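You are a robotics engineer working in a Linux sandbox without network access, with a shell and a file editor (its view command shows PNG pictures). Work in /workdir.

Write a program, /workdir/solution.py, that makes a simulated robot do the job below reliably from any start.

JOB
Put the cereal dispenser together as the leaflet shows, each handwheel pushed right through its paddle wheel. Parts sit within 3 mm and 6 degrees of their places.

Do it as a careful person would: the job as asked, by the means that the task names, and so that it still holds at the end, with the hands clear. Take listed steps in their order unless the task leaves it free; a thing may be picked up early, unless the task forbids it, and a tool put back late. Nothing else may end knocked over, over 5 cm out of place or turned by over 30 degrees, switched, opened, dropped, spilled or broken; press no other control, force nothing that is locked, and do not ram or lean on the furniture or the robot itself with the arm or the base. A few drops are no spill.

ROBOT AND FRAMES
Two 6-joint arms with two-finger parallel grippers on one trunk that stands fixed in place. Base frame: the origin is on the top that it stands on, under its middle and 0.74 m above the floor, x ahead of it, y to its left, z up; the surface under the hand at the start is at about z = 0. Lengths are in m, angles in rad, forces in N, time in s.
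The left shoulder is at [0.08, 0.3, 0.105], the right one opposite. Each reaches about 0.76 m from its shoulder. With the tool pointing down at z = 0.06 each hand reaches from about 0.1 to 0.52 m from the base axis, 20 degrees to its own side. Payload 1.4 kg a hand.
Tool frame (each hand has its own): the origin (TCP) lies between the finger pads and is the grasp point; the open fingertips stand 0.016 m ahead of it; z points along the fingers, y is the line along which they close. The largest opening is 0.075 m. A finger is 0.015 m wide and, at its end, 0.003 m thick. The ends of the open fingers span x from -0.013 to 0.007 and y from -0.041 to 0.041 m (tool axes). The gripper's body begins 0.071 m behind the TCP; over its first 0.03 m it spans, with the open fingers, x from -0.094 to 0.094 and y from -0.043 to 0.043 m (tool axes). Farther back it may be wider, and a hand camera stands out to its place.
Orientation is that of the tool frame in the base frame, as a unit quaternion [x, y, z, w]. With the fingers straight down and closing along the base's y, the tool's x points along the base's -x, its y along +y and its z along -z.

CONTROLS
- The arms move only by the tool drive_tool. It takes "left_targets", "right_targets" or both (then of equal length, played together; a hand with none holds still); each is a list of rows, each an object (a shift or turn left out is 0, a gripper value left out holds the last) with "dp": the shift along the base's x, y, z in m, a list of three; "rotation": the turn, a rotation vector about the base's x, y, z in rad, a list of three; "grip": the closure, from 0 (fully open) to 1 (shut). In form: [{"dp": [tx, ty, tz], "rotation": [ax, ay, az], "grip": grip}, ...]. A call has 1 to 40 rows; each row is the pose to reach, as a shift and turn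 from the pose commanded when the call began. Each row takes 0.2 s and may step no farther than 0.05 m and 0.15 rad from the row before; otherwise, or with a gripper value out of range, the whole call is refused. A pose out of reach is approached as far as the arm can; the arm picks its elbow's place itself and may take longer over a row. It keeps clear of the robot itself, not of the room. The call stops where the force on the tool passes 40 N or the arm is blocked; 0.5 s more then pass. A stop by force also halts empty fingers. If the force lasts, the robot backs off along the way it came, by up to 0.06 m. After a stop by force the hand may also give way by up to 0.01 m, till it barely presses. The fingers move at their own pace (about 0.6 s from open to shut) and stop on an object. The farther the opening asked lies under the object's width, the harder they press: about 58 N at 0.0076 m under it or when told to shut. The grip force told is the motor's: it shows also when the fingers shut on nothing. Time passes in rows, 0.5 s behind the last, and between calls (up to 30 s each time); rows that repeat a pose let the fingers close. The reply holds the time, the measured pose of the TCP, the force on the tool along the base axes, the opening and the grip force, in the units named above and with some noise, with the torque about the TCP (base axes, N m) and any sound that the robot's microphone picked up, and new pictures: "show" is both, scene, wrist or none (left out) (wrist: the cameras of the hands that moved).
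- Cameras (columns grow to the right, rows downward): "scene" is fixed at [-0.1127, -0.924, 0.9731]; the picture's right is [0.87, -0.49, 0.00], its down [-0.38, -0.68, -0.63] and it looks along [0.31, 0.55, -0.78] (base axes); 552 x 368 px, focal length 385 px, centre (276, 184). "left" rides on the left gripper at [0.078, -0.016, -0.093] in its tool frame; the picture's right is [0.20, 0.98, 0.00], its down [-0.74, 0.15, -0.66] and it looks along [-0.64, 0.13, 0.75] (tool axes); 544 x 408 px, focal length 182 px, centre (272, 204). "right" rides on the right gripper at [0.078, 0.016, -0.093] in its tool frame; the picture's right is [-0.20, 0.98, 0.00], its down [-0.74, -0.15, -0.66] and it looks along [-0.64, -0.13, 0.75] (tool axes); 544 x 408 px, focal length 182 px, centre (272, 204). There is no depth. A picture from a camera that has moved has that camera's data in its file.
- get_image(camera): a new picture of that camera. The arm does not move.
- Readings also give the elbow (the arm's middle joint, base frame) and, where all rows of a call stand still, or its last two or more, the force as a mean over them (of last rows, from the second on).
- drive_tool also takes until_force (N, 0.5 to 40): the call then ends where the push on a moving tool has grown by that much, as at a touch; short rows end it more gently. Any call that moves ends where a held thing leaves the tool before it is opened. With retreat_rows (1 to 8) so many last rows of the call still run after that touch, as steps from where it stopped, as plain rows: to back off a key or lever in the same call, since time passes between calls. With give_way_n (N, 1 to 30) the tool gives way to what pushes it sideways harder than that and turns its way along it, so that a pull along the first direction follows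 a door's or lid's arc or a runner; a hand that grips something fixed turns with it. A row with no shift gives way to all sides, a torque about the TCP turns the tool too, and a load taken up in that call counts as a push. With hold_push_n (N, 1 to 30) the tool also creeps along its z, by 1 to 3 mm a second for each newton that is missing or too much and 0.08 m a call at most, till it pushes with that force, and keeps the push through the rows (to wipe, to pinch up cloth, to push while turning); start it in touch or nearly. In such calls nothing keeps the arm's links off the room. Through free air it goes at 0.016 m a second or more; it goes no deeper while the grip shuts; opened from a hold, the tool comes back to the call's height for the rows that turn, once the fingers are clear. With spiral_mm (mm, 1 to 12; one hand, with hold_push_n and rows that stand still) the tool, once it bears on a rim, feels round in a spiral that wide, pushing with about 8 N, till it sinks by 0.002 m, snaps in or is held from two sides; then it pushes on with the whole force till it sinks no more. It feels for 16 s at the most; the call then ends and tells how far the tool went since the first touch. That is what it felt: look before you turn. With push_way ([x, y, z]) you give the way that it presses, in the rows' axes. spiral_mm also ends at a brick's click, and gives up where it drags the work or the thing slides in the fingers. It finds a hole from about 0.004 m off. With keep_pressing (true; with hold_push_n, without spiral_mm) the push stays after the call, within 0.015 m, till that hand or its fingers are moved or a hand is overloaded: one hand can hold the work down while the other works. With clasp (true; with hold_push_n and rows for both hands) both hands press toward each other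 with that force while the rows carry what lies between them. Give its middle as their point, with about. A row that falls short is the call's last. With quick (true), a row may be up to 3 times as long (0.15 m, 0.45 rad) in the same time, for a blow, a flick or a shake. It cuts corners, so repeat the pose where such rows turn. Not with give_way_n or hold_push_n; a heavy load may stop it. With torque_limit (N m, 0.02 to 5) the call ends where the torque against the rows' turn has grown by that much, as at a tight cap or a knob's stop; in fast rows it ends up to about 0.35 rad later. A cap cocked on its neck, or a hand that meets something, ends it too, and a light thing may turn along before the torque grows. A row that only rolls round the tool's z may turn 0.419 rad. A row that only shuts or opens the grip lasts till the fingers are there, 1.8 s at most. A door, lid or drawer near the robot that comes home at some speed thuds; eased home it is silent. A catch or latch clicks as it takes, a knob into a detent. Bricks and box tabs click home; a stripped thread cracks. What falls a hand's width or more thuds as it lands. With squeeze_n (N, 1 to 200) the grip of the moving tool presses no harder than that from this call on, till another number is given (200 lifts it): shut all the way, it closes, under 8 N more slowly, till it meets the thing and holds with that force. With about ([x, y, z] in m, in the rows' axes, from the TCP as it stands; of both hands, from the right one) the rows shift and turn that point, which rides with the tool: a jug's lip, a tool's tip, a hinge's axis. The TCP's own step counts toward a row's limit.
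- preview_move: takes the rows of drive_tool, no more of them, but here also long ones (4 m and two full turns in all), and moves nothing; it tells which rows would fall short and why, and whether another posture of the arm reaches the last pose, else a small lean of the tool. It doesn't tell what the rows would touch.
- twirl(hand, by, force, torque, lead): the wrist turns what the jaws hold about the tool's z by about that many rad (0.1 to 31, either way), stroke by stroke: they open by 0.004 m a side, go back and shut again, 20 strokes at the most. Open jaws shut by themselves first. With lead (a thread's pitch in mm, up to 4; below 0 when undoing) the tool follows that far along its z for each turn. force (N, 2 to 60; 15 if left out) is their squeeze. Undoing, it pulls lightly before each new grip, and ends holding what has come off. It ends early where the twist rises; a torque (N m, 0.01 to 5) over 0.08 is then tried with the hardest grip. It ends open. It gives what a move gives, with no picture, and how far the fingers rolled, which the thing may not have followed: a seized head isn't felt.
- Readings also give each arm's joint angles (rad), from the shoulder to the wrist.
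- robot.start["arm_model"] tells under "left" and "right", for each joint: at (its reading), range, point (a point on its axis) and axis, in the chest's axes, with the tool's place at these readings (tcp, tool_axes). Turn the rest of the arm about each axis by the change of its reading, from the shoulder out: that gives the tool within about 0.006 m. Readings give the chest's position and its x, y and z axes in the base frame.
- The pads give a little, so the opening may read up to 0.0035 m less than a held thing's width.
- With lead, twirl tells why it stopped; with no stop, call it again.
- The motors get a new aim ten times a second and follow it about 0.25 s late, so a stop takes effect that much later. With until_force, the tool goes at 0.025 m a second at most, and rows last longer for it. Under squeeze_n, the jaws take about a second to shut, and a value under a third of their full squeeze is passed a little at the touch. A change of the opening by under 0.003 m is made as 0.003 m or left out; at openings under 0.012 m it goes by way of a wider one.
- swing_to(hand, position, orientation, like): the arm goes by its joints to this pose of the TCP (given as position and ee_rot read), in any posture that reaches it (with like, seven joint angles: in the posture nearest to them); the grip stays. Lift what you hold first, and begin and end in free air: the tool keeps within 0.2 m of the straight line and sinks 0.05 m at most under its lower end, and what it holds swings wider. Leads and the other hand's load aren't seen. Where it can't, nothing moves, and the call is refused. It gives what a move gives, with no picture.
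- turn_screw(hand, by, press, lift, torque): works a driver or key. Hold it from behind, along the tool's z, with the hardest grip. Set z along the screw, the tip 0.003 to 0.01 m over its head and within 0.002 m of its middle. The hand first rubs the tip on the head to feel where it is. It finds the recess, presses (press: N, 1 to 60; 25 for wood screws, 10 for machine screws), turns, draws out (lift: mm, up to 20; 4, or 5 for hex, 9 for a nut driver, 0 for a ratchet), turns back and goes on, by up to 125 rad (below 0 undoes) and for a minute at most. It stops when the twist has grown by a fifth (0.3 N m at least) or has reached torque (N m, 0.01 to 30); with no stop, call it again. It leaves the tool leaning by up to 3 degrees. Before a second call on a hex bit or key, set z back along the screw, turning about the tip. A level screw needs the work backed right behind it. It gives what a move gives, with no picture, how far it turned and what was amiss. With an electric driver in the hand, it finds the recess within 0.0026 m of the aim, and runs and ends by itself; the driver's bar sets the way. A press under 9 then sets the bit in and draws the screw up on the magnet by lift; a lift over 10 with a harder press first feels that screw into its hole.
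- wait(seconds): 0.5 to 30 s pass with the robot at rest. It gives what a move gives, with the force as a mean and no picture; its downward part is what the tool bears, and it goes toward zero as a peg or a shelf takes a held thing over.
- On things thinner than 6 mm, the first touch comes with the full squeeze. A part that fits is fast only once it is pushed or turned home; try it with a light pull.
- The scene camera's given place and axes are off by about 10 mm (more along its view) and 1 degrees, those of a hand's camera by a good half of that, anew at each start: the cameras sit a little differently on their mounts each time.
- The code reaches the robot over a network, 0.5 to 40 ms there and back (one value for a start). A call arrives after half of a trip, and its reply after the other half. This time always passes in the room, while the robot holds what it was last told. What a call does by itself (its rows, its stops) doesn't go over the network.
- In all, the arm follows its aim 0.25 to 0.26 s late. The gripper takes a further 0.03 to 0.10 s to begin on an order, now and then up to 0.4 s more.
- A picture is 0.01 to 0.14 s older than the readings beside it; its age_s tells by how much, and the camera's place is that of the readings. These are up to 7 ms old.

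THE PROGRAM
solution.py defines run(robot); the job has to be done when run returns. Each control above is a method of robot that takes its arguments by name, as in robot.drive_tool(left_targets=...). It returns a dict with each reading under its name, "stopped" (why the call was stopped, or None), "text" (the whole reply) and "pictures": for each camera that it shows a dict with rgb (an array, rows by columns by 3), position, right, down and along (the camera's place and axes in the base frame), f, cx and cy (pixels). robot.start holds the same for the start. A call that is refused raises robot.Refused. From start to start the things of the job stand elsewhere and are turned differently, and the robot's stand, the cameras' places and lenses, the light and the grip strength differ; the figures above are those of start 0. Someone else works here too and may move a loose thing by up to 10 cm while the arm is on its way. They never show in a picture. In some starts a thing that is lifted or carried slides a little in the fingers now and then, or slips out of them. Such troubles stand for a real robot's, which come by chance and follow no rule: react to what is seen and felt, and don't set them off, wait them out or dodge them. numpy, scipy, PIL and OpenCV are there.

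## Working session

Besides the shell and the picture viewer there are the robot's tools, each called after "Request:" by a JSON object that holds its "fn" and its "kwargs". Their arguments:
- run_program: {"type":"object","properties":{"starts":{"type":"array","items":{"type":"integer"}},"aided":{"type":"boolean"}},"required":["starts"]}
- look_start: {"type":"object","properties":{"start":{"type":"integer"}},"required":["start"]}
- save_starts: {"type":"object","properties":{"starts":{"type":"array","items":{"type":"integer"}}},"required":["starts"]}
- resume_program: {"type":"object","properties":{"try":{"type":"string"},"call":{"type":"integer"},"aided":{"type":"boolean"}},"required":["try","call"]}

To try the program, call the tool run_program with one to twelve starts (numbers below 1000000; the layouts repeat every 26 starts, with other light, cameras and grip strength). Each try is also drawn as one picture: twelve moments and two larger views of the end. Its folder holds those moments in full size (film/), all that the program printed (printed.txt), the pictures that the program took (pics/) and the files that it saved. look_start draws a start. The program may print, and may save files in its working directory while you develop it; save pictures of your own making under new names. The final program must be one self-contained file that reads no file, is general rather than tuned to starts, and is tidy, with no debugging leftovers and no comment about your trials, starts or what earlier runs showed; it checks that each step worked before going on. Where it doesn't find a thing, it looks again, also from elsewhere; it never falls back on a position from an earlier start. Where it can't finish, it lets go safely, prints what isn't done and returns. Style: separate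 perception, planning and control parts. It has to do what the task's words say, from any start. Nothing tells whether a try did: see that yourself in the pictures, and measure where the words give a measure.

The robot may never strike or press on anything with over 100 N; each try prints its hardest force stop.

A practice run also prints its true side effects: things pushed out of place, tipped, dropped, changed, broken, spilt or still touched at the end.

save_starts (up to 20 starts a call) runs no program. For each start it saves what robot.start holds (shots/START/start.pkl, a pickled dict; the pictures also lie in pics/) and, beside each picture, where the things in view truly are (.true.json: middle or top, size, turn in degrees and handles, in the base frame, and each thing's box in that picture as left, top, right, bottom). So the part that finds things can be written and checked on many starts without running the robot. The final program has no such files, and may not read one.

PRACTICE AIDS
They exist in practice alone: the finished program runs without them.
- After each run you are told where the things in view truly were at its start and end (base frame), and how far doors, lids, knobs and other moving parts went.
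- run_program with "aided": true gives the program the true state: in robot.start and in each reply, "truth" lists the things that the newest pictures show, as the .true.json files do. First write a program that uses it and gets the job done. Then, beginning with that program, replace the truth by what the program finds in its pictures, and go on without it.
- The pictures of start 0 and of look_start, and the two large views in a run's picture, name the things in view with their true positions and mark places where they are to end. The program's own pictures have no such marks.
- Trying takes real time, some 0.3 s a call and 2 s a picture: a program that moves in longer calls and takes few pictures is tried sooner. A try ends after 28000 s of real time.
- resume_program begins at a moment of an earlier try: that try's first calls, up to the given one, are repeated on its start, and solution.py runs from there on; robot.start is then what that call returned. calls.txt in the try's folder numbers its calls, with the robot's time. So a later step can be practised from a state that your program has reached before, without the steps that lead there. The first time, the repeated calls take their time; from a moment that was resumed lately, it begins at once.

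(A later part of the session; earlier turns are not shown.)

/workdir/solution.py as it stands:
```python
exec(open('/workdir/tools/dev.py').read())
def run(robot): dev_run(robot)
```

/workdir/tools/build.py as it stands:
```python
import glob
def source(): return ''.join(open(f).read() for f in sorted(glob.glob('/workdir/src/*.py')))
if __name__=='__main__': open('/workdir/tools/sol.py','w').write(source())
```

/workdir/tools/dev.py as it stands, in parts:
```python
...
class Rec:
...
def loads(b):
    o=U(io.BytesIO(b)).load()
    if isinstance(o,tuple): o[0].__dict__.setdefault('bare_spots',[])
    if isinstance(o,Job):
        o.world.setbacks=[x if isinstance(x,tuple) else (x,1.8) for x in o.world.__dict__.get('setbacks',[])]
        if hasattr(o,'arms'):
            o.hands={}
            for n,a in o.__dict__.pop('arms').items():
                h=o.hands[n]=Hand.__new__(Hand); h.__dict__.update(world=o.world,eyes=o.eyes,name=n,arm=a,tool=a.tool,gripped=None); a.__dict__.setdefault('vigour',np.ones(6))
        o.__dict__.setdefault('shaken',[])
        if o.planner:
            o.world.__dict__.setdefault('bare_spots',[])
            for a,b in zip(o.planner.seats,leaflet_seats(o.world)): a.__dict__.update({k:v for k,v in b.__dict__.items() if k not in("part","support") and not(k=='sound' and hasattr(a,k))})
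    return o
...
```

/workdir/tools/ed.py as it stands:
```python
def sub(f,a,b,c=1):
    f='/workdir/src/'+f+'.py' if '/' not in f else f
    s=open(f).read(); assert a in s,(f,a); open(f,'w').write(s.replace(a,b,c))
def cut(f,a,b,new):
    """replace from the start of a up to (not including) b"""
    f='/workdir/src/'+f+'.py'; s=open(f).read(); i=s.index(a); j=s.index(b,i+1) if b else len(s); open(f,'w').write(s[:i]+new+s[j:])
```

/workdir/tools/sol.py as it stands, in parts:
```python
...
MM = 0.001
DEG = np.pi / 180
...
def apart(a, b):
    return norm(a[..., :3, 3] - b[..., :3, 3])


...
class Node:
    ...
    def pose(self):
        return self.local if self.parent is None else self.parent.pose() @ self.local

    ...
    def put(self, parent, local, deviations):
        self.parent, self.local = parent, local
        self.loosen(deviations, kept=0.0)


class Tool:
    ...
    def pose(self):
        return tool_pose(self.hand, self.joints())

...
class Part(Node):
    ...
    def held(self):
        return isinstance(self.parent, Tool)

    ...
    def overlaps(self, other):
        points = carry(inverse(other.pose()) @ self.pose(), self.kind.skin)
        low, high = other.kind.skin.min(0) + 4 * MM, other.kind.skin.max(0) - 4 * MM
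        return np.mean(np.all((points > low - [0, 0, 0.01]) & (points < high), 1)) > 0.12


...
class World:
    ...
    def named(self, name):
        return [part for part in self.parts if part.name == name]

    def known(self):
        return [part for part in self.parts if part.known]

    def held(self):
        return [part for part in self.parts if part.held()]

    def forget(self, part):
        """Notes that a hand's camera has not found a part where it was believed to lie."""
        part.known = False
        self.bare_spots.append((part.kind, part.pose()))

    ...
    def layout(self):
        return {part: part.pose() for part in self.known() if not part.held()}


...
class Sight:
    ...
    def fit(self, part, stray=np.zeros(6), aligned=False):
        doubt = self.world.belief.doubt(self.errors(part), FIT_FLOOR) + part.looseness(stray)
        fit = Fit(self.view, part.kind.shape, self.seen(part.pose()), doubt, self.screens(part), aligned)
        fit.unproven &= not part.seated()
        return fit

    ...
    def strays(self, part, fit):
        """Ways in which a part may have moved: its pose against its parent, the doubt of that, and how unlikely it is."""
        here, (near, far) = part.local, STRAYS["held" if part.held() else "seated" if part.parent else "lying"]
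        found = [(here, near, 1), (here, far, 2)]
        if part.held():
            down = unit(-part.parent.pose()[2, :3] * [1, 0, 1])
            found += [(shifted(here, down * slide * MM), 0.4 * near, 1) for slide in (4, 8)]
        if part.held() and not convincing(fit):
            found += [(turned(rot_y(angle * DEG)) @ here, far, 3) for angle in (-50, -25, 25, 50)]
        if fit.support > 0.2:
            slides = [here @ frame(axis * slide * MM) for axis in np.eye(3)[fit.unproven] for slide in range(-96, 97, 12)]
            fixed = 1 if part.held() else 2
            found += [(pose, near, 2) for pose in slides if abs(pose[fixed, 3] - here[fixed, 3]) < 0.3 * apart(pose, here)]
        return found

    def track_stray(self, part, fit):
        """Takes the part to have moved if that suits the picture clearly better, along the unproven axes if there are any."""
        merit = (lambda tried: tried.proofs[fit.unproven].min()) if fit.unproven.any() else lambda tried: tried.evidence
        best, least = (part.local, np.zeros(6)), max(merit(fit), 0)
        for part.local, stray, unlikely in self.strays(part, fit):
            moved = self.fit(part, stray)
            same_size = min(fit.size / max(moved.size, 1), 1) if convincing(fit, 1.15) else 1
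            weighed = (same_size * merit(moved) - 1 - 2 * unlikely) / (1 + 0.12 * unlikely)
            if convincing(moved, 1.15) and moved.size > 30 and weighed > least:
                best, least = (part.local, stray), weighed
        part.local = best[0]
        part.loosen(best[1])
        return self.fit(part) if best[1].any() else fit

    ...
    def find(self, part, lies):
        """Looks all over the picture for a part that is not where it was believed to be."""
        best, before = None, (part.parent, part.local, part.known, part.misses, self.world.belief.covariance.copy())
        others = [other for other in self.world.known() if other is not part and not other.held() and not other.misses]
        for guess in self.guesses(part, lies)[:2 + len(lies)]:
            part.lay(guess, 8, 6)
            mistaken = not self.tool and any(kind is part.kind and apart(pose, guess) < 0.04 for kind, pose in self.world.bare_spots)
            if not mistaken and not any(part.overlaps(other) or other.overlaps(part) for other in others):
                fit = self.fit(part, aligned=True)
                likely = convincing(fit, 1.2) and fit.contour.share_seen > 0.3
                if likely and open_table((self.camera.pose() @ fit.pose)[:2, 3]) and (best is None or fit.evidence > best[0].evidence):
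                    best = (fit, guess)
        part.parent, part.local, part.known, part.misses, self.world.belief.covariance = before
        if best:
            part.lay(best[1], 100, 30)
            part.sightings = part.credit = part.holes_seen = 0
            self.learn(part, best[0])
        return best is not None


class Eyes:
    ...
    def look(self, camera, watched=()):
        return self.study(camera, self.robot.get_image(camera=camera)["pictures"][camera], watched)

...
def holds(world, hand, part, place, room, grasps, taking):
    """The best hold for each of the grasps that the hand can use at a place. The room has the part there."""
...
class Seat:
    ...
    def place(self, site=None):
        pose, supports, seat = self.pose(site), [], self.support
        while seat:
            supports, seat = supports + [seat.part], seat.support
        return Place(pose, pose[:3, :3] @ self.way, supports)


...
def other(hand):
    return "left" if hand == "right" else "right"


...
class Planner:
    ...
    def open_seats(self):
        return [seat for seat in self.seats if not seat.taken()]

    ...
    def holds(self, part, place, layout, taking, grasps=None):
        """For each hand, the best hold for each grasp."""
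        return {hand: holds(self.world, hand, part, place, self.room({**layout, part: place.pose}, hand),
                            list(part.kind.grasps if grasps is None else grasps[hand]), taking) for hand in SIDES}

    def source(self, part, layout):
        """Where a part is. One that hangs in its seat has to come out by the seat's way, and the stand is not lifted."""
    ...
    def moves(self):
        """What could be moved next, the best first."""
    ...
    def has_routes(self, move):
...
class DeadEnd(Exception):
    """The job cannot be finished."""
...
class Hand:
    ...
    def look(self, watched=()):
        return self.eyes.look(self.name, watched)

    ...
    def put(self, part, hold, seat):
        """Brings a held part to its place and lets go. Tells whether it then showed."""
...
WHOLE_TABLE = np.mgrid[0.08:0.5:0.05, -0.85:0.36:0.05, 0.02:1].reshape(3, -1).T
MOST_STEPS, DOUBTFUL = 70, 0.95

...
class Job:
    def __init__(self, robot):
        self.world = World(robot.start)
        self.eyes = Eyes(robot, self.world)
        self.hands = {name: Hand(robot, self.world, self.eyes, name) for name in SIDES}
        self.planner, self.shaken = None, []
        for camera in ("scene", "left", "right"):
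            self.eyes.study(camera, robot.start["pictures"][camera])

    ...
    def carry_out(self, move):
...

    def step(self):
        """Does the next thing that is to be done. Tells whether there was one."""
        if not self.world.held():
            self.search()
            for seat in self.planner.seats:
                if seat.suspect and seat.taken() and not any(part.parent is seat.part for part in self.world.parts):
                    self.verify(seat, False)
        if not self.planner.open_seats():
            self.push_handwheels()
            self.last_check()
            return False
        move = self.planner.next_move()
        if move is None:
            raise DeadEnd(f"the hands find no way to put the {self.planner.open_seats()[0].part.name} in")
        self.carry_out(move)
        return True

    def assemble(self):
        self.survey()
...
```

```bash
cd /workdir; tools/sm 057
```

```text
== 057_start271 1022  1895
 ho>R ho>R st>R trR ch>R br>L 
  !149 the bridge is not where it was
  br>L brR chR chR pwR pwR ohL ghR hoR hoR olR glR 
  !547 the green lid does not sit right
  !560 the place for the green lid does not show x2
  gl>R glR 
  !590 the place for the green lid does not show
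  gl>R glR 
  !615 the place for the green lid does not show
  !619 the right arm stopped in row 13 (right hand): the held thing left the tool; the commanded pose is no
  !637 the place for the green lid does not show
  gl>R glR 
  !662 the place for the green lid does not show
  gl>R glR 
  !687 the place for the green lid does not show
  gl>R glR 
  !712 the place for the green lid does not show
  gl>R glR 
  !736 the place for the green lid does not show
  gl>R glR 
  !761 the place for the green lid does not show
  gl>R glR 
  !786 the place for the green lid does not show
  gl>R glR 
  !810 the place for the green lid does not show
  gl>R glR 
  !835 the place for the green lid does not show
  gl>R glR 
  !859 the place for the green lid does not show
  gl>R glR 
  !883 the place for the green lid does not show
  gl>R glR 
  !945 the green lid does not go in
  gl>R glR FIN
  END tr1.0 br1.0 ch1.2 ch2.2 pawh2.5 pawh1.2 orha1.9 grha1.3 ho1.2 ho2.2 orli1.2 grli2.2
The dispenser is put together.
== 057_start289 572  1210 
 ho>R st>R st>R trR brL chL chR pwR 
  !215 the paddle wheel is not where it was
  pw>L pwR pwR ohL gh>R ghR hoR hoR ol>L olR glR 
  !517 the place for the green lid does not show
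  glR FIN
  END tr1.0 br1.0/0.78 ch2.0 ch1.6 pawh1.5 pawh2.2 orha1.5 grha1.9 ho2.0 ho1.6 orli2.0 grli2.2
The dispenser is put together.
== 057_start291 509  1036 
 br>L ch>R ho>R st>R 
  !74 the stand has moved
  trR brR chR chR pwR pwR ohL ghR hoR 
  !363 the hopper does not go in
  hoR hoR olR glR FIN
  END tr1.4 br1.0 ch2.2 ch2.0 pawh2.2 pawh2.0 orha1.3 grha1.9 ho2.3 ho2.0 orli3.2 grli3.0
The dispenser is put together.
== 057_start292 528  1060 
 st>R trR br>L 
  !86 the bridge is not where it was
  br>L brR chR chR pw>R pwR pwR ohL ghR hoR hoR olR glR FIN
  END tr1.0 br1.4 ch2.3 ch2.0 pawh2.3 pawh1.5 orha2.0 grha0.8 ho2.3 ho1.5 orli2.3 grli1.4
The dispenser is put together.
== 057_start293 543  1132 
 ho>R ho>R st>R trR ch>R br>L brR chR chR pwR pwR ohL ghR hoR hoR olR glR FIN
  END tr1.4 br1.4 ch1.3 ch2.1 pawh1.3 pawh1.1 orha1.3 grha1.5 ho1.3 ho2.3 orli0.9 grli2.1
The dispenser is put together.
== 057_start294 564  1118 
 ho>R st>R 
  !58 the right arm stopped in row 2 (right hand): the arm was blocked; the commanded pose is now the meas
  st>R trR ch>R br>L brR chR chR pwR pwR ohL ghR hoR hoR olR 
  !457 the place for the orange lid does not show x2
  ol>R olR glR FIN
  END tr1.4 br1.0 ch2.0 ch1.7 pawh1.4 pawh1.7 orha0.8 grha1.1 ho1.4 ho1.7 orli2.3 grli2.3
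The dispenser is put together.
== 057_start298 496   996 
 ch>R ho>R st>R trR ol>R br>L brR chR chR pwR pwR ohL ghR hoR hoR olR glR FIN
  END tr0.0 br0.0 ch1.4 ch1.0 pawh1.3 pawh1.0 orha0.6 grha0.7 ho1.4 ho1.0 orli1.3 grli1.8
The dispenser is put together.
== 057_start299 578  1175 
 br>L st>R trR 
  !94 the tray does not sit right
  trR brR chR chR pw>R pwR pwR ohL ghR hoR hoR olR glR FIN
  END tr0.0 br1.4 ch1.0 ch1.3 pawh0.4 pawh1.9 orha0.8 grha1.1 ho1.0 ho1.9 orli0.4 grli1.6
The dispenser is put together.
== 057_start300 583  1215 
 ch>R ho>R st>R trR brR chR chR 
  !175 the chute is not where it was
  chR pwR pwR ohL 
  !300 the orange handwheel does not sit right
  ohL gh>R ghR hoR hoR olR glR FIN
  END tr0.0 br1.4 ch1.8 ch1.9 pawh1.8 pawh1.9 orha0.8 grha2.0 ho0.9 ho1.9 orli0.9 grli2.4
The dispenser is put together.
== 057_start301 505  1034 
 ho>R st>R trR br>L brR chR chR pwR pwR oh>L ohL ghR hoR hoR olR glR FIN
  END tr1.0 br1.0 ch0.2 ch1.4 pawh1.2 pawh2.1 orha0.4 grha1.4 ho0.9 ho1.4 orli0.2 grli1.4
The dispenser is put together.
== 057_start302 555  1105 
 br>L ho>L 
  !38 the hopper has moved
  ho>R ho>R st>R trR brR chR chR pw>R pwR pw>R pwR ohL gh>R ghR hoR hoR olR glR FIN
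  END tr1.0 br1.0 ch2.2 ch1.5 pawh2.2 pawh1.5 orha1.6 grha1.8 ho2.2 ho1.0 orli3.1 grli2.0
The dispenser is put together.
== 057_start303 479  1036 
 ch>R st>R trR 
  !99 the tray does not come in line with its place
  trR br>L brR chR chR pwR pwR ohL 
  !342 the orange handwheel does not sit right
  ohR ghR hoR 
  !475 the hands find no way to put the hopper in
  END tr1.4 br0.0 ch1.3 ch1.6 pawh1.9 pawh1.6 orha1.6 grha1.4 ho1.9 ho236.9/9.00 orli409.2/9.00 grli421.9/9.00
Not done, or not in its place: hopper, orange lid, green lid.
```

```bash
cd /workdir; export OMP_NUM_THREADS=1 OPENBLAS_NUM_THREADS=1; grep -E "MOVE|TROUBLE|STOPP|DONE" runs/057_start303/log.txt | sed 's/  */ /g' | cut -c1-175; cat > tools/t1.py <<'E'
exec(open('/workdir/tools/dev.py').read())
class R: 
    start={}; Refused=Exception
REC=Rec(R())
job=loads(open('/workdir/runs/057_start303/cp_475.pkl','rb').read())
W,Pn=job.world,job.planner
seat=Pn.open_seats()[0]; part=seat.part; L=W.layout()
print(part.known,part.pose()[:3,3],part.times_moved,Pn.stand.times_moved,Pn.site,Pn.stand.pose()[:3,3])
for W.caution in (1,.45):
    puts=Pn.holds(part,seat.place(),L,False); takes=Pn.holds(part,Pn.source(part,L),L,True)
    for n,f in (('puts',puts),('takes',takes)): print(W.caution,n,{h:[round(x.cost,1) for x in f[h].values()] for h in f})
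    ms=list(islice(Pn.moves(),40)); print([(m.part.name,m.put.hand,round(m.cost,1),m.seat is not None,Pn.has_routes(m)) for m in ms])
E
python3 tools/t1.py
```

```text
 17 28 MOVE chute right 1.2 [ 0.1 -0.5] [-79. -17. 133. 63. 90. 31.] [-88. -8. 126. 60. 90. 47.] plan 6s
 32 59 DONE chute T [ 202.2 -124.2 33. ] yaw -44 tilt 0 z [0.0, 0.066] bel [ 0. -1. 0.] st [0.241, -0.305]
 32 59 MOVE stand right 0.2 [ 0.33 -0.3 ] [-37. -13. 122. 61. 84. -33.] [-27. 1. 109. 59. 86. -19.] plan 0s
 68 109 DONE stand T [ 0. 0. 65.] yaw 0 tilt 0 z [0.0, 0.13] bel [ 0. -0. 2.] st [0.329, -0.299]
 68 109 MOVE tray right 0.4 seat [-79. 36. 78. 63. 90. 104.] [ 7. 11. 110. 57. 89. -76.] plan 4s
 99 207 TROUBLE the tray does not come in line with its place T [37. 2.8 86. ] yaw -4 tilt 33 z [0.022, 0.15] bel [-42. -3. -47.] st [0.329, -0.299]
102 207 MOVE tray right 0.5 seat [ 5. 8. 109. 58. 83. -73.] [ -7. -6. 128. 59. 104. 91.] plan 0s
124 250 DONE tray [-0.9 1.1 0.1 0.2 0.2 0.1] T [-1.1 0.8 26. ] yaw 180 tilt 0 z [0.016, 0.036] bel [0. 0. 0.] st [0.329, -0.301]
124 250 MOVE bridge left 7.7 [0.16 0.14] [ 15. 20. 108. 60. 86. 18.] [ 40. -2. 133. 53. 82. 50.] plan 1s
144 287 DONE bridge T [-411.5 -227.2 6. ] yaw 108 tilt 0 z [0.0, 0.012] bel [-1. 4. -1.] st [0.329, -0.301]
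144 287 MOVE bridge right 2.9 seat [75. 43. 67. 64. 99. 65.] [ 2. -2. 104. 75. 80. -80.] plan 1s
173 358 DONE bridge [ 0.3 -0.2 0.6 0.2 -0.1 0.3] T [ 0. 0. 116.] yaw 181 tilt 0 z [0.11, 0.122] bel [ 0. -0. 1.] st [0.329, -0.301]
173 358 MOVE chute right 0.4 seat [ 72. -19. 133. 51. 105. 48.] [ 13. -7. 100. 66. 97. 20.] plan 0s
201 407 DONE chute [-0.1 0.2 0.1 0.1 0.1 -0.1] T [-59.8 0.6 139. ] yaw 0 tilt 0 z [0.106, 0.172] bel [0. 0. 0.] st [0.329, -0.301]
201 407 MOVE chute right 0.3 seat [-82. -23. 136. 49. 79. -33.] [-14. -11. 104. 66. 88. -5.] plan 0s
228 452 DONE chute [-0.6 0.2 0.1 0.1 -0. -0.2] T [ 59.5 1.3 139. ] yaw 0 tilt 0 z [0.106, 0.172] bel [2. 0. 0.] st [0.329, -0.301]
228 452 MOVE paddle wheel right 1.3 seat [ 64. 11. 109. 49. 107. 62.] [13. -6. 96. 70. 97. 20.] plan 0s
256 501 DONE paddle wheel [-0.3 -0.2 -0.1 -0. -2.1 -0. ] T [-59.7 -0.3 157. ] yaw 1 tilt 90 z [0.138, 0.177] bel [1. 1. 0.] st [0.329, -0.301]
256 501 MOVE paddle wheel right 1.2 seat [-70. 5. 116. 50. 71. -69.] [-14. -10. 100. 69. 88. -5.] plan 0s
280 542 DONE paddle wheel [-0.3 0.1 -0. -0. 0.2 -0.1] T [ 58.7 0.2 157. ] yaw 0 tilt 90 z [0.138, 0.176] bel [1. 0. 0.] st [0.329, -0.301]
280 542 MOVE orange handwheel left 0.6 seat [ 79. -2. 131. 48. 99. -100.] [ 63. 22. 112. -29. 66. -99.] plan 0s
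342 716 TROUBLE the orange handwheel does not sit right T [-58. -30.4 156. ] yaw -4 tilt 98 z [0.126, 0.187] bel [-7. 1. 1.] st [0.329, -0.301]
343 716 MOVE orange handwheel right 1.3 seat [ 29. -34. 123. 57. 112. 27.] [ 19. -24. 115. 61. 103. 24.] plan 0s
409 886 DONE orange handwheel [ 0. -0.9 -0.2 0.1 0.7 -0.2] T [-58.1 -10.2 157. ] yaw -1 tilt 91 z [0.131, 0.182] bel [-1. 0. 0.] st [0.33, -0.301]
409 886 MOVE green handwheel right 1.4 seat [-79. 22. 99. 51. 60. -78.] [-17. -30. 118. 61. 86. -7.] plan 0s
440 948 DONE green handwheel [ 0.2 -0.4 -0.1 0. 3.9 0.6] T [ 61.2 -9.5 157. ] yaw 1 tilt 91 z [0.139, 0.175] bel [-1. 0. 1.] st [0.33, -0.301]
440 948 MOVE hopper right 0.7 seat [ 40. -8. 117. 37. 113. 31.] [ 6. -18. 86. 72. 99. 11.] plan 0s
475 1011 DONE hopper [ 0.3 -0.9 -0.1 0.3 -0.5 -0.3] T [-58.5 -1.2 231. ] yaw 0 tilt 0 z [0.166, 0.296] bel [-1. 1. 0.] st [0.33, -0.301]
475 1011 STOPPING the hands find no way to put the hopper in
True [ 0.34 -0.43 -0.  ] 0 1 None [ 0.33 -0.3  -0.  ]
1 puts {'right': [np.float64(0.8), np.float64(2.3), np.float64(0.4), np.float64(0.7)], 'left': []}
1 takes {'right': [np.float64(1.2), np.float64(2.6), np.float64(2.8), np.float64(0.4), np.float64(0.1), np.float64(0.3), np.float64(0.6), np.float64(1.4)], 'left': []}
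[('hopper', 'right', np.float64(1.0), True, False), ('hopper', 'right', np.float64(2.0), True, False), ('hopper', 'right', np.float64(1.0), True, False), ('hopper', 'right', np.float64(2.0), True, False), ('hopper', 'right', np.float64(2.0), False, False), ('hopper', 'right', np.float64(2.1), False, False), ('hopper', 'right', np.float64(2.1), False, False), ('hopper', 'right', np.float64(2.1), False, False), ('hopper', 'right', np.float64(2.2), False, False), ('hopper', 'right', np.float64(2.2), False, False)]
0.45 puts {'right': [np.float64(0.8), np.float64(2.3), np.float64(0.4), np.float64(0.7)], 'left': []}
0.45 takes {'right': [np.float64(5.7), np.float64(4.9), np.float64(4.2), np.float64(1.2), np.float64(2.6), np.float64(2.8), np.float64(0.4), np.float64(0.1), np.float64(0.3), np.float64(0.6), np.float64(1.4)], 'left': []}
[('hopper', 'right', np.float64(1.0), True, False), ('hopper', 'right', np.float64(2.0), True, False), ('hopper', 'right', np.float64(1.0), True, False), ('hopper', 'right', np.float64(2.0), True, False), ('hopper', 'right', np.float64(2.0), False, False), ('hopper', 'right', np.float64(2.1), False, False), ('hopper', 'right', np.float64(2.1), False, False), ('hopper', 'right', np.float64(2.1), False, False), ('hopper', 'right', np.float64(2.2), False, False), ('hopper', 'right', np.float64(2.2), False, False)]
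```

```bash
cd /workdir; export OMP_NUM_THREADS=1 OPENBLAS_NUM_THREADS=1; grep -E "FOUND|LOST" runs/057_start303/log.txt | cut -c1-150; cat > tools/t1.py <<'E'
exec(open('/workdir/tools/dev.py').read())
class R: 
    start={}; Refused=Exception
REC=Rec(R())
last=None
for f in sorted(glob.glob('/workdir/runs/057_start303/look_*.pkl'),key=lambda f:int(f.split('_')[-2])):
    W=loads(open(f,'rb').read())[0]
    s=' '.join('%s%s y%d m%d c%d s%d'%('' if p.known else '?',(p.pose()[:2,3]/MM).round().astype(int),np.arctan2(p.pose()[1,0],p.pose()[0,0])/DEG,p.misses,p.credit,p.sightings) for p in W.named('hopper') if p.pose()[1,3]<-.35)
    key=[(p.pose()[:2,3]/.008).round().tolist() for p in W.named('hopper') if p.pose()[1,3]<-.35]
    if key!=last: print(f.split('/')[-1],s)
    last=key
E
python3 tools/t1.py
```

```text
look_0_right.pkl 
look_4_left.pkl [ 388 -510] y27 m0 c140 s1
look_6_left.pkl [ 390 -517] y27 m0 c140 s1
look_11_right.pkl [ 388 -514] y27 m0 c140 s1
look_418_right.pkl [ 344 -428] y31 m0 c3904 s73
```

```bash
cd /workdir; export OMP_NUM_THREADS=1 OPENBLAS_NUM_THREADS=1; X="glide|misfit" N=22 W=200 tools/lg 057_start303 409 424; cat tools/relook.py | head -40; python3 tools/relook.py 057_start303 414,416 1.3 fit; ls runs/057_start303 | grep look_41
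```

```text
/workdir/runs/057_start303
409 886 look right orha 0.75/54 !pawh 0.17/51
409 886 verify orha True 0.30
409 886 DONE orange handwheel [ 0. -0.9 -0.2 0.1 0.7 -0.2] T [-58.1 -10.2 157. ] yaw -1 tilt 91 z [0.131, 0.182] bel [-1. 0. 0.] st [0.33, -0.301]
409 886 CHECKPOINT 
409 886 MOVE green handwheel right 1.4 seat [-79. 22. 99. 51. 60. -78.] [-17. -30. 118. 61. 86. -7.] plan 0s
411 892 look right grha 0.70/64
413 896 look right grha 0.65/79
416 905 grip 0 -> 33.3
418 908 look right grha 0.46/49
420 912 look scene !pawh 0.17/30
421 912 look right st 0.51/463 !pawh 0.23/44 grha 0.43/49
423 914 look right st 0.50/486 !pawh 0.22/31 grha 0.42/49
"""relook.py run n[,n..] [scale] [box] : redo looks offline and draw them"""
exec(open('/workdir/tools/dev.py').read())
def load(run,n):
    f=glob.glob(f'/workdir/runs/{run}/look_{n}_*.pkl')[-1] if str(n).isdigit() else f'/workdir/runs/{run}/look_{n}.pkl'
    r=loads(open(f,'rb').read())
    if r[2]['rgb'].ndim<3: r[2]['rgb']=cv2.imdecode(r[2]['rgb'],1)
    return r
def redo(run,n):
    W,cam,pic,watched,T=load(run,n); tried={}; fol=Sight.follow
    def fol2(s,part,w):
        f=fol(s,part,w); tried[part]=f; return f
    Sight.follow=fol2; s=Eyes(None,W).study(cam,pic,watched); Sight.follow=fol
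    tried.update(s.fits); return W,s,tried,watched,T
if __name__=='__main__':
    run=min(glob.glob('/workdir/runs/%s*'%sys.argv[1]),key=len).split('/')[-1]; ims=[]
    sc=float(sys.argv[3]) if len(sys.argv)>3 else 1
    box=None if len(sys.argv)<5 else 'fit' if sys.argv[4]=='fit' else [int(v) for v in sys.argv[4].split(',')]
    for n in sys.argv[2].split(','):
        W,s,tried,watched,T=redo(run,n)
        print(n,' '.join('%s%s %.2f/%d'%('' if p in s.fits else '!',short(p),f.support,f.size) for p,f in tried.items() if f.size))
        fs=[f for p,f in tried.items() if box!='fit' or p is watched[0]]
        ims.append(draw(s.view,fs if not os.environ.get('RAW') or box=='fit' else [],sc,box,text=n))
    sheet(ims,int(os.environ.get('COLS',min(len(ims),3 if sc!=1 else 2))))
look_411_right.pkl
look_413_right.pkl
look_418_right.pklTraceback (most recent call last):
  File "/workdir/tools/relook.py", line 19, in <module>
    W,s,tried,watched,T=redo(run,n)
                        ~~~~^^^^^^^
  File "/workdir/tools/relook.py", line 9, in redo
    W,cam,pic,watched,T=load(run,n); tried={}; fol=Sight.follow
                        ~~~~^^^^^^^
  File "/workdir/tools/relook.py", line 4, in load
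    f=glob.glob(f'/workdir/runs/{run}/look_{n}_*.pkl')[-1] if str(n).isdigit() else f'/workdir/runs/{run}/look_{n}.pkl'
      ~~~~~~~~~~~~~~~~~~~~~~~~~~~~~~~~~~~~~~~~~~~~~~~~^^^^
IndexError: list index out of range
```

```bash
cd /workdir; export OMP_NUM_THREADS=1 OPENBLAS_NUM_THREADS=1; python3 tools/relook.py 057_start303 411,413 1.0; grep -n "class Fit" -A95 src/e_fit.py
```

```text
411 br 0.65/65 tr 0.70/30 grli 0.65/96 !ch 0.17/28 st 0.41/202 ho 0.40/48 grha 0.70/64
413 br 0.72/34 grli 0.57/102 st 0.39/123 ho 0.36/154 grha 0.65/79
202:class Fit:
203-    """Brings a shape's edges onto the picture's.
204-
205-    The shape is expected at a pose in the camera's axes, and off it by a twist with the covariance
206-    doubt. That twist is root @ unknowns, the unknowns being standard normal beforehand.
207-    """
208-
209-    def __init__(self, view, shape, expected, doubt, screens, aligned=False):
210-        self.view, self.shape, self.expected, self.screens = view, shape, expected, screens
211-        self.root = np.linalg.cholesky(doubt)
212-        self.unknowns, self.information, self.scatter = np.zeros(6), np.eye(6), np.eye(6)
213-        self.support = self.size = self.evidence = 0.0
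214-        self.proofs, self.unproven = np.zeros(3), np.zeros(3, bool)
215-        if self.trace():
216-            self.slide(aligned)
217-        if self.trace() and self.blur() > 1.2:
218-            self.explore()
219-        for reach, widths in ((4, (1.5, 1.0)), (3, (0.8, 0.6, 0.6))):
220-            if self.trace():
221-                self.search(reach)
222-                self.unknowns = self.climb(self.unknowns[None], widths)[0][0]
223-        if self.trace():
224-            self.judge()
225-
226-    def judge(self):
227-        """Rates the result. One of the shape's axes is unproven if the edges that run across it are not found."""
228-        self.contour.search(2, 2)
229-        found, lengths = self.contour.found(), self.contour.length
230-        self.size = lengths.sum()
231-        self.support = found @ lengths / self.size
232-        self.evidence = self.size * (self.support - 0.15) - 0.5 * self.unknowns @ self.unknowns
233-        across = (1 - self.contour.directions ** 2) * lengths[:, None]
234-        self.proofs = (found - 0.15) @ across
235-        self.unproven = (across.sum(0) >= 10) & (found @ across < 0.4 * self.support * across.sum(0))
236-
237-    def likelihood(self):
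238-        """What the picture alone tells of the twist, as an information matrix and vector."""
239-        back = np.linalg.inv(self.root)
240-        return back.T @ (self.information - np.eye(6)) @ back, back.T @ self.information @ self.unknowns
241-
242-    def trace(self):
243-        self.pose = nudged(self.expected, self.root @ self.unknowns)
244-        self.contour = Contour(self.view, self.shape, self.pose, self.screens)
245-        self.twists = adjoint(self.pose) @ self.root
246-        self.slopes = self.contour.slopes() @ self.twists
247-        return len(self.slopes) > 5
248-
249-    def blur(self):
250-        """How far, in pixels, the edges may still be from where they are traced."""
251-        return np.percentile(norm(self.slopes @ self.scatter), 80)
252-
253-    def search(self, reach):
254-        self.contour.search(reach)
255-        self.targets = self.contour.offsets + (self.slopes @ self.unknowns)[:, None]
256-
257-    def slide(self, aligned):
258-        """Where the whole contour may lie far off, first finds the shift that suits it."""
259-        count = len(self.slopes)
260-        drift = np.array([self.contour.slopes(np.tile(n, (count, 1))).mean(0) for n in np.eye(2)]) @ self.twists
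261-        covariance = drift @ drift.T + 4 * np.eye(2)
262-        reach = min(3 * np.sqrt(np.linalg.eigvalsh(covariance)[-1]), self.view.MARGIN - 1)
263-        if reach > 13:
264-            shifts, weights = shift_grid(3 if aligned else reach, 22), np.linalg.inv(covariance)
265-            best = shifts[np.argmax(self.contour.likeness(shifts) - 0.5 * np.sum(shifts @ weights * shifts, 1))]
266-            self.unknowns = drift.T @ weights @ best
267-            self.scatter = np.linalg.cholesky(np.eye(6) - drift.T @ weights @ drift)
268-
269-    def weigh(self, tries, width, rows=slice(None)):
270-        misses = self.targets[rows] - (tries @ self.slopes[rows].T)[..., None]
271-        return self.contour.merits[rows] * np.exp(-0.5 * (misses / width) ** 2)
272-
273-    def climb(self, tries, widths):
274-        for width in widths:
275-            weights = self.weigh(tries, width)
276-            weight = weights.max(2) * self.contour.length / max(width, 1.0) ** 2
277-            targets = self.targets[np.arange(len(self.targets)), weights.argmax(2)]
278-            weighted = self.slopes.T * weight[:, None]
279-            information = weighted @ self.slopes + np.eye(6)
280-            tries = np.linalg.solve(information, weighted @ targets[..., None])[..., 0]
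281-        self.information = information[0]
282-        return tries, self.weigh(tries, widths[-1]).max(2) @ self.contour.length - 0.5 * np.sum(tries ** 2, 1)
283-
284-    def explore(self, draws=500, kept=12):
285-        blur = self.blur()
286-        self.search(int(np.clip(2.8 * blur, 4, 30)))
287-        tries = self.unknowns + np.random.default_rng(0).normal(size=(draws, 6)) @ self.scatter.T
288-        tries[0] = self.unknowns
289-        width, rows = float(np.clip(blur / 2.5, 1.2, 4)), slice(None, None, max(1, len(self.slopes) // 70))
290-        scores = self.weigh(tries, width, rows).max(2) @ self.contour.length[rows]
291-        scores[0] = np.inf
292-        tries, scores = self.climb(tries[np.argsort(-scores)[:kept]], np.geomspace(width, 0.8, 6))
293-        self.unknowns = tries[np.argmax(scores)]
```

View /workdir/view/a.png

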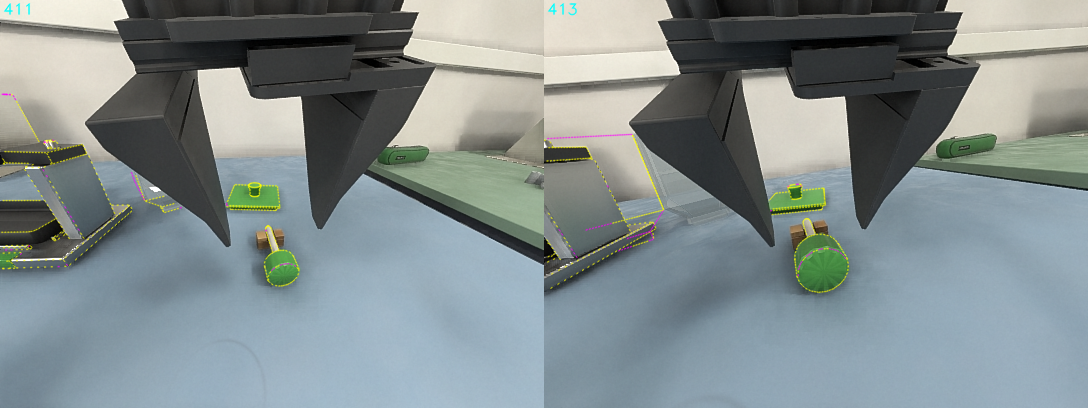

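```bash
cd /workdir; export OMP_NUM_THREADS=1 OPENBLAS_NUM_THREADS=1; cat > /tmp/e.py <<'E'
exec(open('/workdir/tools/ed.py').read())
sub('f_world','''    def forget(self, part):''','''    def has_room(self, part):
        """Whether a part on the table would be clear of the other parts where it is believed to lie."""
        others = [other for other in self.known() if other is not part and not other.held() and not other.misses]
        return not any(part.overlaps(other) or other.overlaps(part) for other in others)

    def forget(self, part):''')
sub('g_sight','''        others = [other for other in self.world.known() if other is not part and not other.held() and not other.misses]
''','')
sub('g_sight','not any(part.overlaps(other) or other.overlaps(part) for other in others):','self.world.has_room(part):')
sub('g_sight','''        if fit.support > 0.2:
''','''        if fit.support > 0.2 and (part.held() or not part.kind.shape.clear):
''')
sub('g_sight','''        best, least = (part.local, np.zeros(6)), max(merit(fit), 0)
        for part.local, stray, unlikely in self.strays(part, fit):
''','''        here = part.local
        best, least = (here, np.zeros(6)), max(merit(fit), 0)
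        for part.local, stray, unlikely in self.strays(part, fit):
            if part.parent is None and apart(part.local, here) > 0.02 and not self.world.has_room(part):
                continue
''')
sub('p_job','''        if move is None:
            raise DeadEnd(f"the hands find no way to put the {self.planner.open_seats()[0].part.name} in")
        self.carry_out(move)
        return True
''','''        if move is None:
            self.look_afresh(self.planner.open_seats())
        else:
            self.carry_out(move)
        return True
''')
sub('p_job','''    def step(self):''','''    def look_afresh(self, seats):
        """With no move in sight, distrusts what is believed of the loose parts, and most that of the next one."""
        self.impasses += 1
        if self.impasses > MOST_IMPASSES or self.world.held():
            raise DeadEnd(f"the hands find no way to put the {seats[0].part.name} in")
        for seat in seats:
            seat.part.sightings = 0
        self.world.forget(seats[0].part)
        self.eyes.look("scene")

    def step(self):''')
sub('p_job','self.planner, self.shaken = None, []','self.planner, self.shaken, self.impasses = None, [], 0')
sub('p_job','MOST_STEPS, DOUBTFUL = 70, 0.95','MOST_STEPS, MOST_IMPASSES, DOUBTFUL = 70, 3, 0.95')
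sub('/workdir/tools/dev.py',"o.__dict__.setdefault('shaken',[])","o.__dict__.setdefault('shaken',[]); o.__dict__.setdefault('impasses',0)")
E
python3 /tmp/e.py; python3 tools/build.py; python3 tools/relook.py 057_start303 411,413 1.0;  X="glide|CHECK" N=60 W=190 tools/lg 057_start271 532 591
```

```text
411 br 0.65/65 tr 0.70/30 grli 0.65/96 !ch 0.17/28 st 0.41/202 ho 0.40/48 grha 0.70/64
413 br 0.72/34 grli 0.57/102 st 0.39/123 ho 0.58/85 grha 0.65/79
/workdir/runs/057_start271
533 1045 PUSHED orange handwheel
535 1050 look left tr 0.44/57 br 0.39/145 ch 0.48/34 !pawh 0.00/0 ho 0.44/88 orha 0.64/31 orli 0.49/104 ch 0.52/29 ho 0.46/123 grha 0.62/30 grli 0.44/110
537 1056 look left tr 0.47/25 br 0.50/109 ch 0.50/60 !pawh 0.00/0 ho 0.52/48 orha 0.64/16 orli 0.49/145 !ch 0.00/0 !pawh 0.00/0 ho 0.50/147 !grha 0.00/0 grli 0.42/43
539 1060 look left tr 0.43/37 br 0.42/94 ch 0.41/37 !pawh 0.00/0 ho 0.31/31 orha 0.62/27 orli 0.45/83 !ch 0.44/10 !pawh 0.00/0 ho 0.54/121 grha 0.65/21 !grli 0.07/42
539 1060 verify orha True 0.13
539 1060 verify grha True 0.12
539 1060 misfit@0 2.0 0.1 [ 0.8 -1.6 -0.1 0.3 0.2 0.1]
539 1060 verify orli True 0.37
539 1060 misfit@0 2.0 0.1 [ 0.8 -1.6 -0.1 0.3 0.2 0.1]
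542 1072 look right orli 0.54/270
542 1072 misfit@0 1.9 0.0 [ 0.7 -1.7 -0.2 0.3 0.2 0.1]
542 1072 misfit@0 1.9 0.0 [ 0.7 -1.7 -0.2 0.3 0.2 0.1]
542 1072 misfit@0 1.7 -0.2 [ 0.2 -1.4 -0.3 0.1 0. -0.3]
542 1072 verify grli True 0.30
542 1072 misfit@0 1.7 -0.2 [ 0.2 -1.4 -0.3 0.1 0. -0.3]
544 1076 look right grli 0.48/261
544 1076 misfit@0 15.8 -1.6 [ 1.7 -14.9 -4.5 6. -0.7 0.7]
547 1086 look left !pawh 0.00/0 grli 0.37/128
547 1086 misfit@0 16.1 -1.3 [ 1.4 -15.1 -4. 6.1 -0.3 0.8]
547 1086 misfit@0 16.1 -1.3 [ 1.4 -15.1 -4. 6.1 -0.3 0.8]
547 1086 TROUBLE the green lid does not sit right T [ 60. 2.2 305. ] yaw 90 tilt 0 z [0.289, 0.321] bel [ 2. 0. -2.] st [0.298, -0.195]
548 1086 look scene !pawh 0.00/0
548 1086 MOVE green lid right 2.4 seat [ 13. -27. 89. 67. 90. -1.] [ 10. -17. 79. 73. 87. -2.] plan 0s
551 1095 look right grli 0.43/287
553 1099 look right grli 0.37/315
556 1107 grip 0 -> 22.9
558 1109 look right !pawh 0.00/0 grli 0.45/285
560 1111 look right !st 0.00/0 !ho 0.29/313 grli 0.47/284
560 1111 TROUBLE the place for the green lid does not show T [ 97.1 1.8 348. ] yaw 88 tilt 6 z [0.326, 0.371] bel [-0. 1. 0.] st [0.298, -0.195]
561 1111 look right grli 0.47/284
562 1111 look right grli 0.47/284
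563 1111 look scene !pawh 0.00/0
563 1111 MOVE green lid right 4.0 seat [ -6. -24. 78. 72. 74. -6.] [ 9. -16. 77. 75. 86. -2.] plan 0s
565 1113 look right !st 0.00/0 !ho 0.28/315 grli 0.47/284
565 1113 TROUBLE the place for the green lid does not show T [ 95.8 5.7 347. ] yaw 88 tilt 6 z [0.326, 0.369] bel [-0. 0. 0.] st [0.298, -0.195]
566 1113 look right !ho 0.29/316 grli 0.47/284
567 1113 look right !ho 0.29/316 grli 0.47/284
568 1113 look scene !pawh 0.00/0
568 1113 MOVE green lid right 10.7 [ 0.36 -0.46] [ -6. -22. 75. 75. 74. -6.] [-28. -11. 149. -10. 91. 1.] plan 1s
570 1118 look scene !pawh 0.00/0
571 1118 look right grli 0.43/287
573 1122 look right grli 0.46/287
576 1127 grip 35 -> 34.8
578 1130 look right grli 0.55/342
578 1130 DONE green lid T [271.5 59.1 16. ] yaw 47 tilt 0 z [0.0, 0.032] bel [5. 0. 0.] st [0.298, -0.195]
578 1130 MOVE green lid right 8.3 seat [-28. -10. 149. -10. 91. 0.] [ 9. -16. 77. 75. 86. -1.] plan 3s
580 1135 look right grli 0.56/335
583 1142 grip 0 -> 22.9
585 1145 look right grli 0.46/290
587 1149 look scene !pawh 0.00/0
588 1149 look right grli 0.48/289
590 1151 look right !st 0.00/0 !ho 0.29/318 grli 0.47/290
590 1151 TROUBLE the place for the green lid does not show T [ 94.9 4.6 349. ] yaw 88 tilt 6 z [0.327, 0.371] bel [ 0. 0. -0.] st [0.298, -0.195]
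591 1151 look right !ho 0.29/317 grli 0.47/289
```

```bash
cd /workdir; export OMP_NUM_THREADS=1 OPENBLAS_NUM_THREADS=1; COLS=3 python3 tools/relook.py 057_start271 537,539,542,544,547,560 1.0
```

```text
537 st 0.49/184 br 0.50/109 orli 0.49/145 tr 0.47/25 grli 0.42/43 ch 0.50/60 orha 0.64/16 ho 0.50/147 ho 0.52/48
539 st 0.45/315 br 0.42/94 tr 0.43/37 orli 0.45/83 !grli 0.07/42 ch 0.41/37 orha 0.62/27 !ch 0.44/10 grha 0.65/21 ho 0.54/121 ho 0.31/31
542 grli 0.38/124 ho 0.63/58 ho 0.36/76 orli 0.54/270
544 orli 0.75/152 !ho 0.09/81 grli 0.48/261
547 br 0.41/157 orli 0.50/107 tr 0.44/61 ch 0.48/35 orha 0.66/31 ch 0.52/32 grha 0.59/31 st 0.45/363 ho 0.46/125 !ho 0.23/157 grli 0.37/128
560 orli 0.54/260 !ho 0.29/313 ho 0.61/20 grli 0.47/284
```

View /workdir/view/a.png

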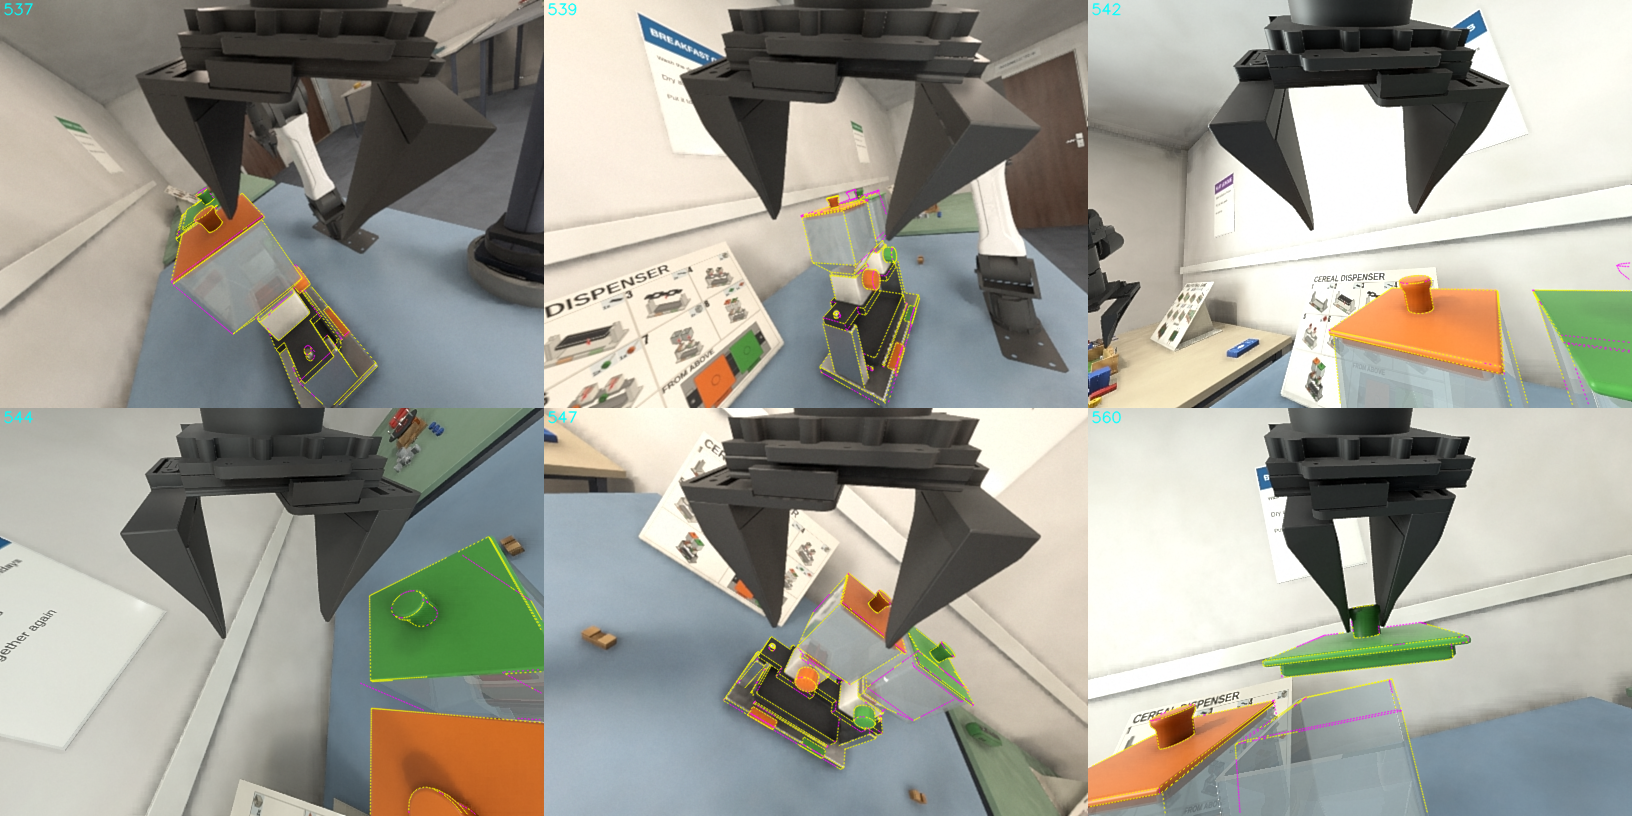

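```bash
cd /workdir; export OMP_NUM_THREADS=1 OPENBLAS_NUM_THREADS=1; X="glide|CHECK|misfit" N=12 W=190 tools/lg 057_start289 508 528;  X="glide|CHECK|misfit" N=32 W=190 tools/lg 057_start294 440 492; COLS=3 python3 tools/relook.py 057_start294 457,462 1.0; cp view/a.png view/b.png;  python3 tools/relook.py 057_start289 517 1.0; python3 -c "
import cv2,numpy as np
a,b=cv2.imread('/workdir/view/a.png'),cv2.imread('/workdir/view/b.png'); cv2.imwrite('/workdir/view/a.png',np.hstack([b[:408,:1088],a[:408,:544]]))"
```

```text
/workdir/runs/057_start289
510 1055 grip 0 -> 22.8
512 1059 look right grli 0.43/304
514 1064 look scene 
515 1064 look right grli 0.45/304
517 1066 look right !st 0.00/0 !ho 0.29/314 grli 0.43/301
517 1066 TROUBLE the place for the green lid does not show T [ 69.7 5.6 335. ] yaw 1 tilt 2 z [0.317, 0.353] bel [ 0. -2. 0.] st [0.284, -0.15]
518 1066 look right !ho 0.27/314 grli 0.44/301
519 1066 look right !ho 0.26/313 grli 0.44/301
520 1066 look scene 
520 1066 MOVE green lid right 2.6 seat [ 31. -14. 69. 80. 113. 20.] [ 34. -19. 82. 73. 116. 24.] plan 0s
522 1069 look right !st 0.00/0 grli 0.46/297
526 1078 look right grli 0.42/302
/workdir/runs/057_start294
441 871 look left !pawh 0.00/0 !pawh 0.00/0 ho 0.52/201
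441 871 DONE hopper [ 0.6 -0.2 -0.3 0.3 -0.4 0.5] T [ 59.7 1.7 231. ] yaw 2 tilt 0 z [0.166, 0.296] bel [-0. -1. 1.] st [0.312, -0.207]
441 871 MOVE orange lid right 2.3 seat [ 58. 43. 71. 27. 105. 19.] [ 30. -11. 72. 78. 84. -7.] plan 0s
445 887 look right orli 0.60/275
447 892 look right orli 0.51/322
450 903 grip 0 -> 22.6
452 907 look right orli 0.51/275
454 912 look scene !pawh 0.00/0 !pawh 0.00/0
455 912 look right orli 0.47/271
457 914 look right !st 0.00/0 orli 0.51/271 !pawh 0.00/0 !ho 0.29/240
457 914 TROUBLE the place for the orange lid does not show T [-29. -22.6 347. ] yaw -1 tilt 10 z [0.32, 0.373] bel [ 1. -1. 1.] st [0.312, -0.207]
458 914 look right orli 0.51/271 !pawh 0.00/0 !ho 0.29/239
459 914 look right orli 0.51/271 !pawh 0.00/0 !ho 0.30/238
460 914 look scene !pawh 0.00/0 !pawh 0.00/0
460 914 MOVE orange lid right 3.8 seat [ 23. -20. 72. 78. 79. -9.] [ 29. -10. 71. 78. 82. -7.] plan 0s
462 916 look right !st 0.00/0 orli 0.50/271 !pawh 0.00/0 !ho 0.28/237
462 916 TROUBLE the place for the orange lid does not show T [-27.9 -21.8 347. ] yaw -1 tilt 10 z [0.32, 0.374] bel [ 0. -1. 1.] st [0.312, -0.207]
463 916 look right orli 0.51/271 !pawh 0.00/0 !ho 0.29/240
464 916 look right orli 0.51/271 !pawh 0.00/0 !ho 0.29/240
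465 916 look scene !pawh 0.00/0 !pawh 0.00/0
465 916 MOVE orange lid right 5.0 [0.18 0.06] [ 22. -20. 72. 78. 79. -9.] [ 64. 6. 125. 13. 67. -26.] plan 1s
467 922 look scene !pawh 0.00/0 !pawh 0.00/0
468 922 look right orli 0.41/273
470 927 look right orli 0.41/273
473 932 grip 35 -> 34.7
475 935 look right orli 0.46/324
475 935 DONE orange lid T [-274.8 -88.2 16. ] yaw 60 tilt 0 z [0.0, 0.032] bel [-3. -3. 1.] st [0.312, -0.207]
475 935 MOVE orange lid right 2.7 seat [ 72. -2. 141. -11. 93. 3.] [ 45. -17. 82. 70. 117. 25.] plan 0s
477 940 look right orli 0.49/307
480 947 grip 0 -> 22.9
482 949 look right orli 0.42/279
484 954 look scene !pawh 0.00/0 !pawh 0.00/0
457 ho 0.40/362 !ho 0.29/240 orli 0.51/271
462 ho 0.42/361 !ho 0.28/237 orli 0.50/271
517 orli 0.47/206 !ho 0.29/314 ho 0.55/36 grli 0.43/301
```

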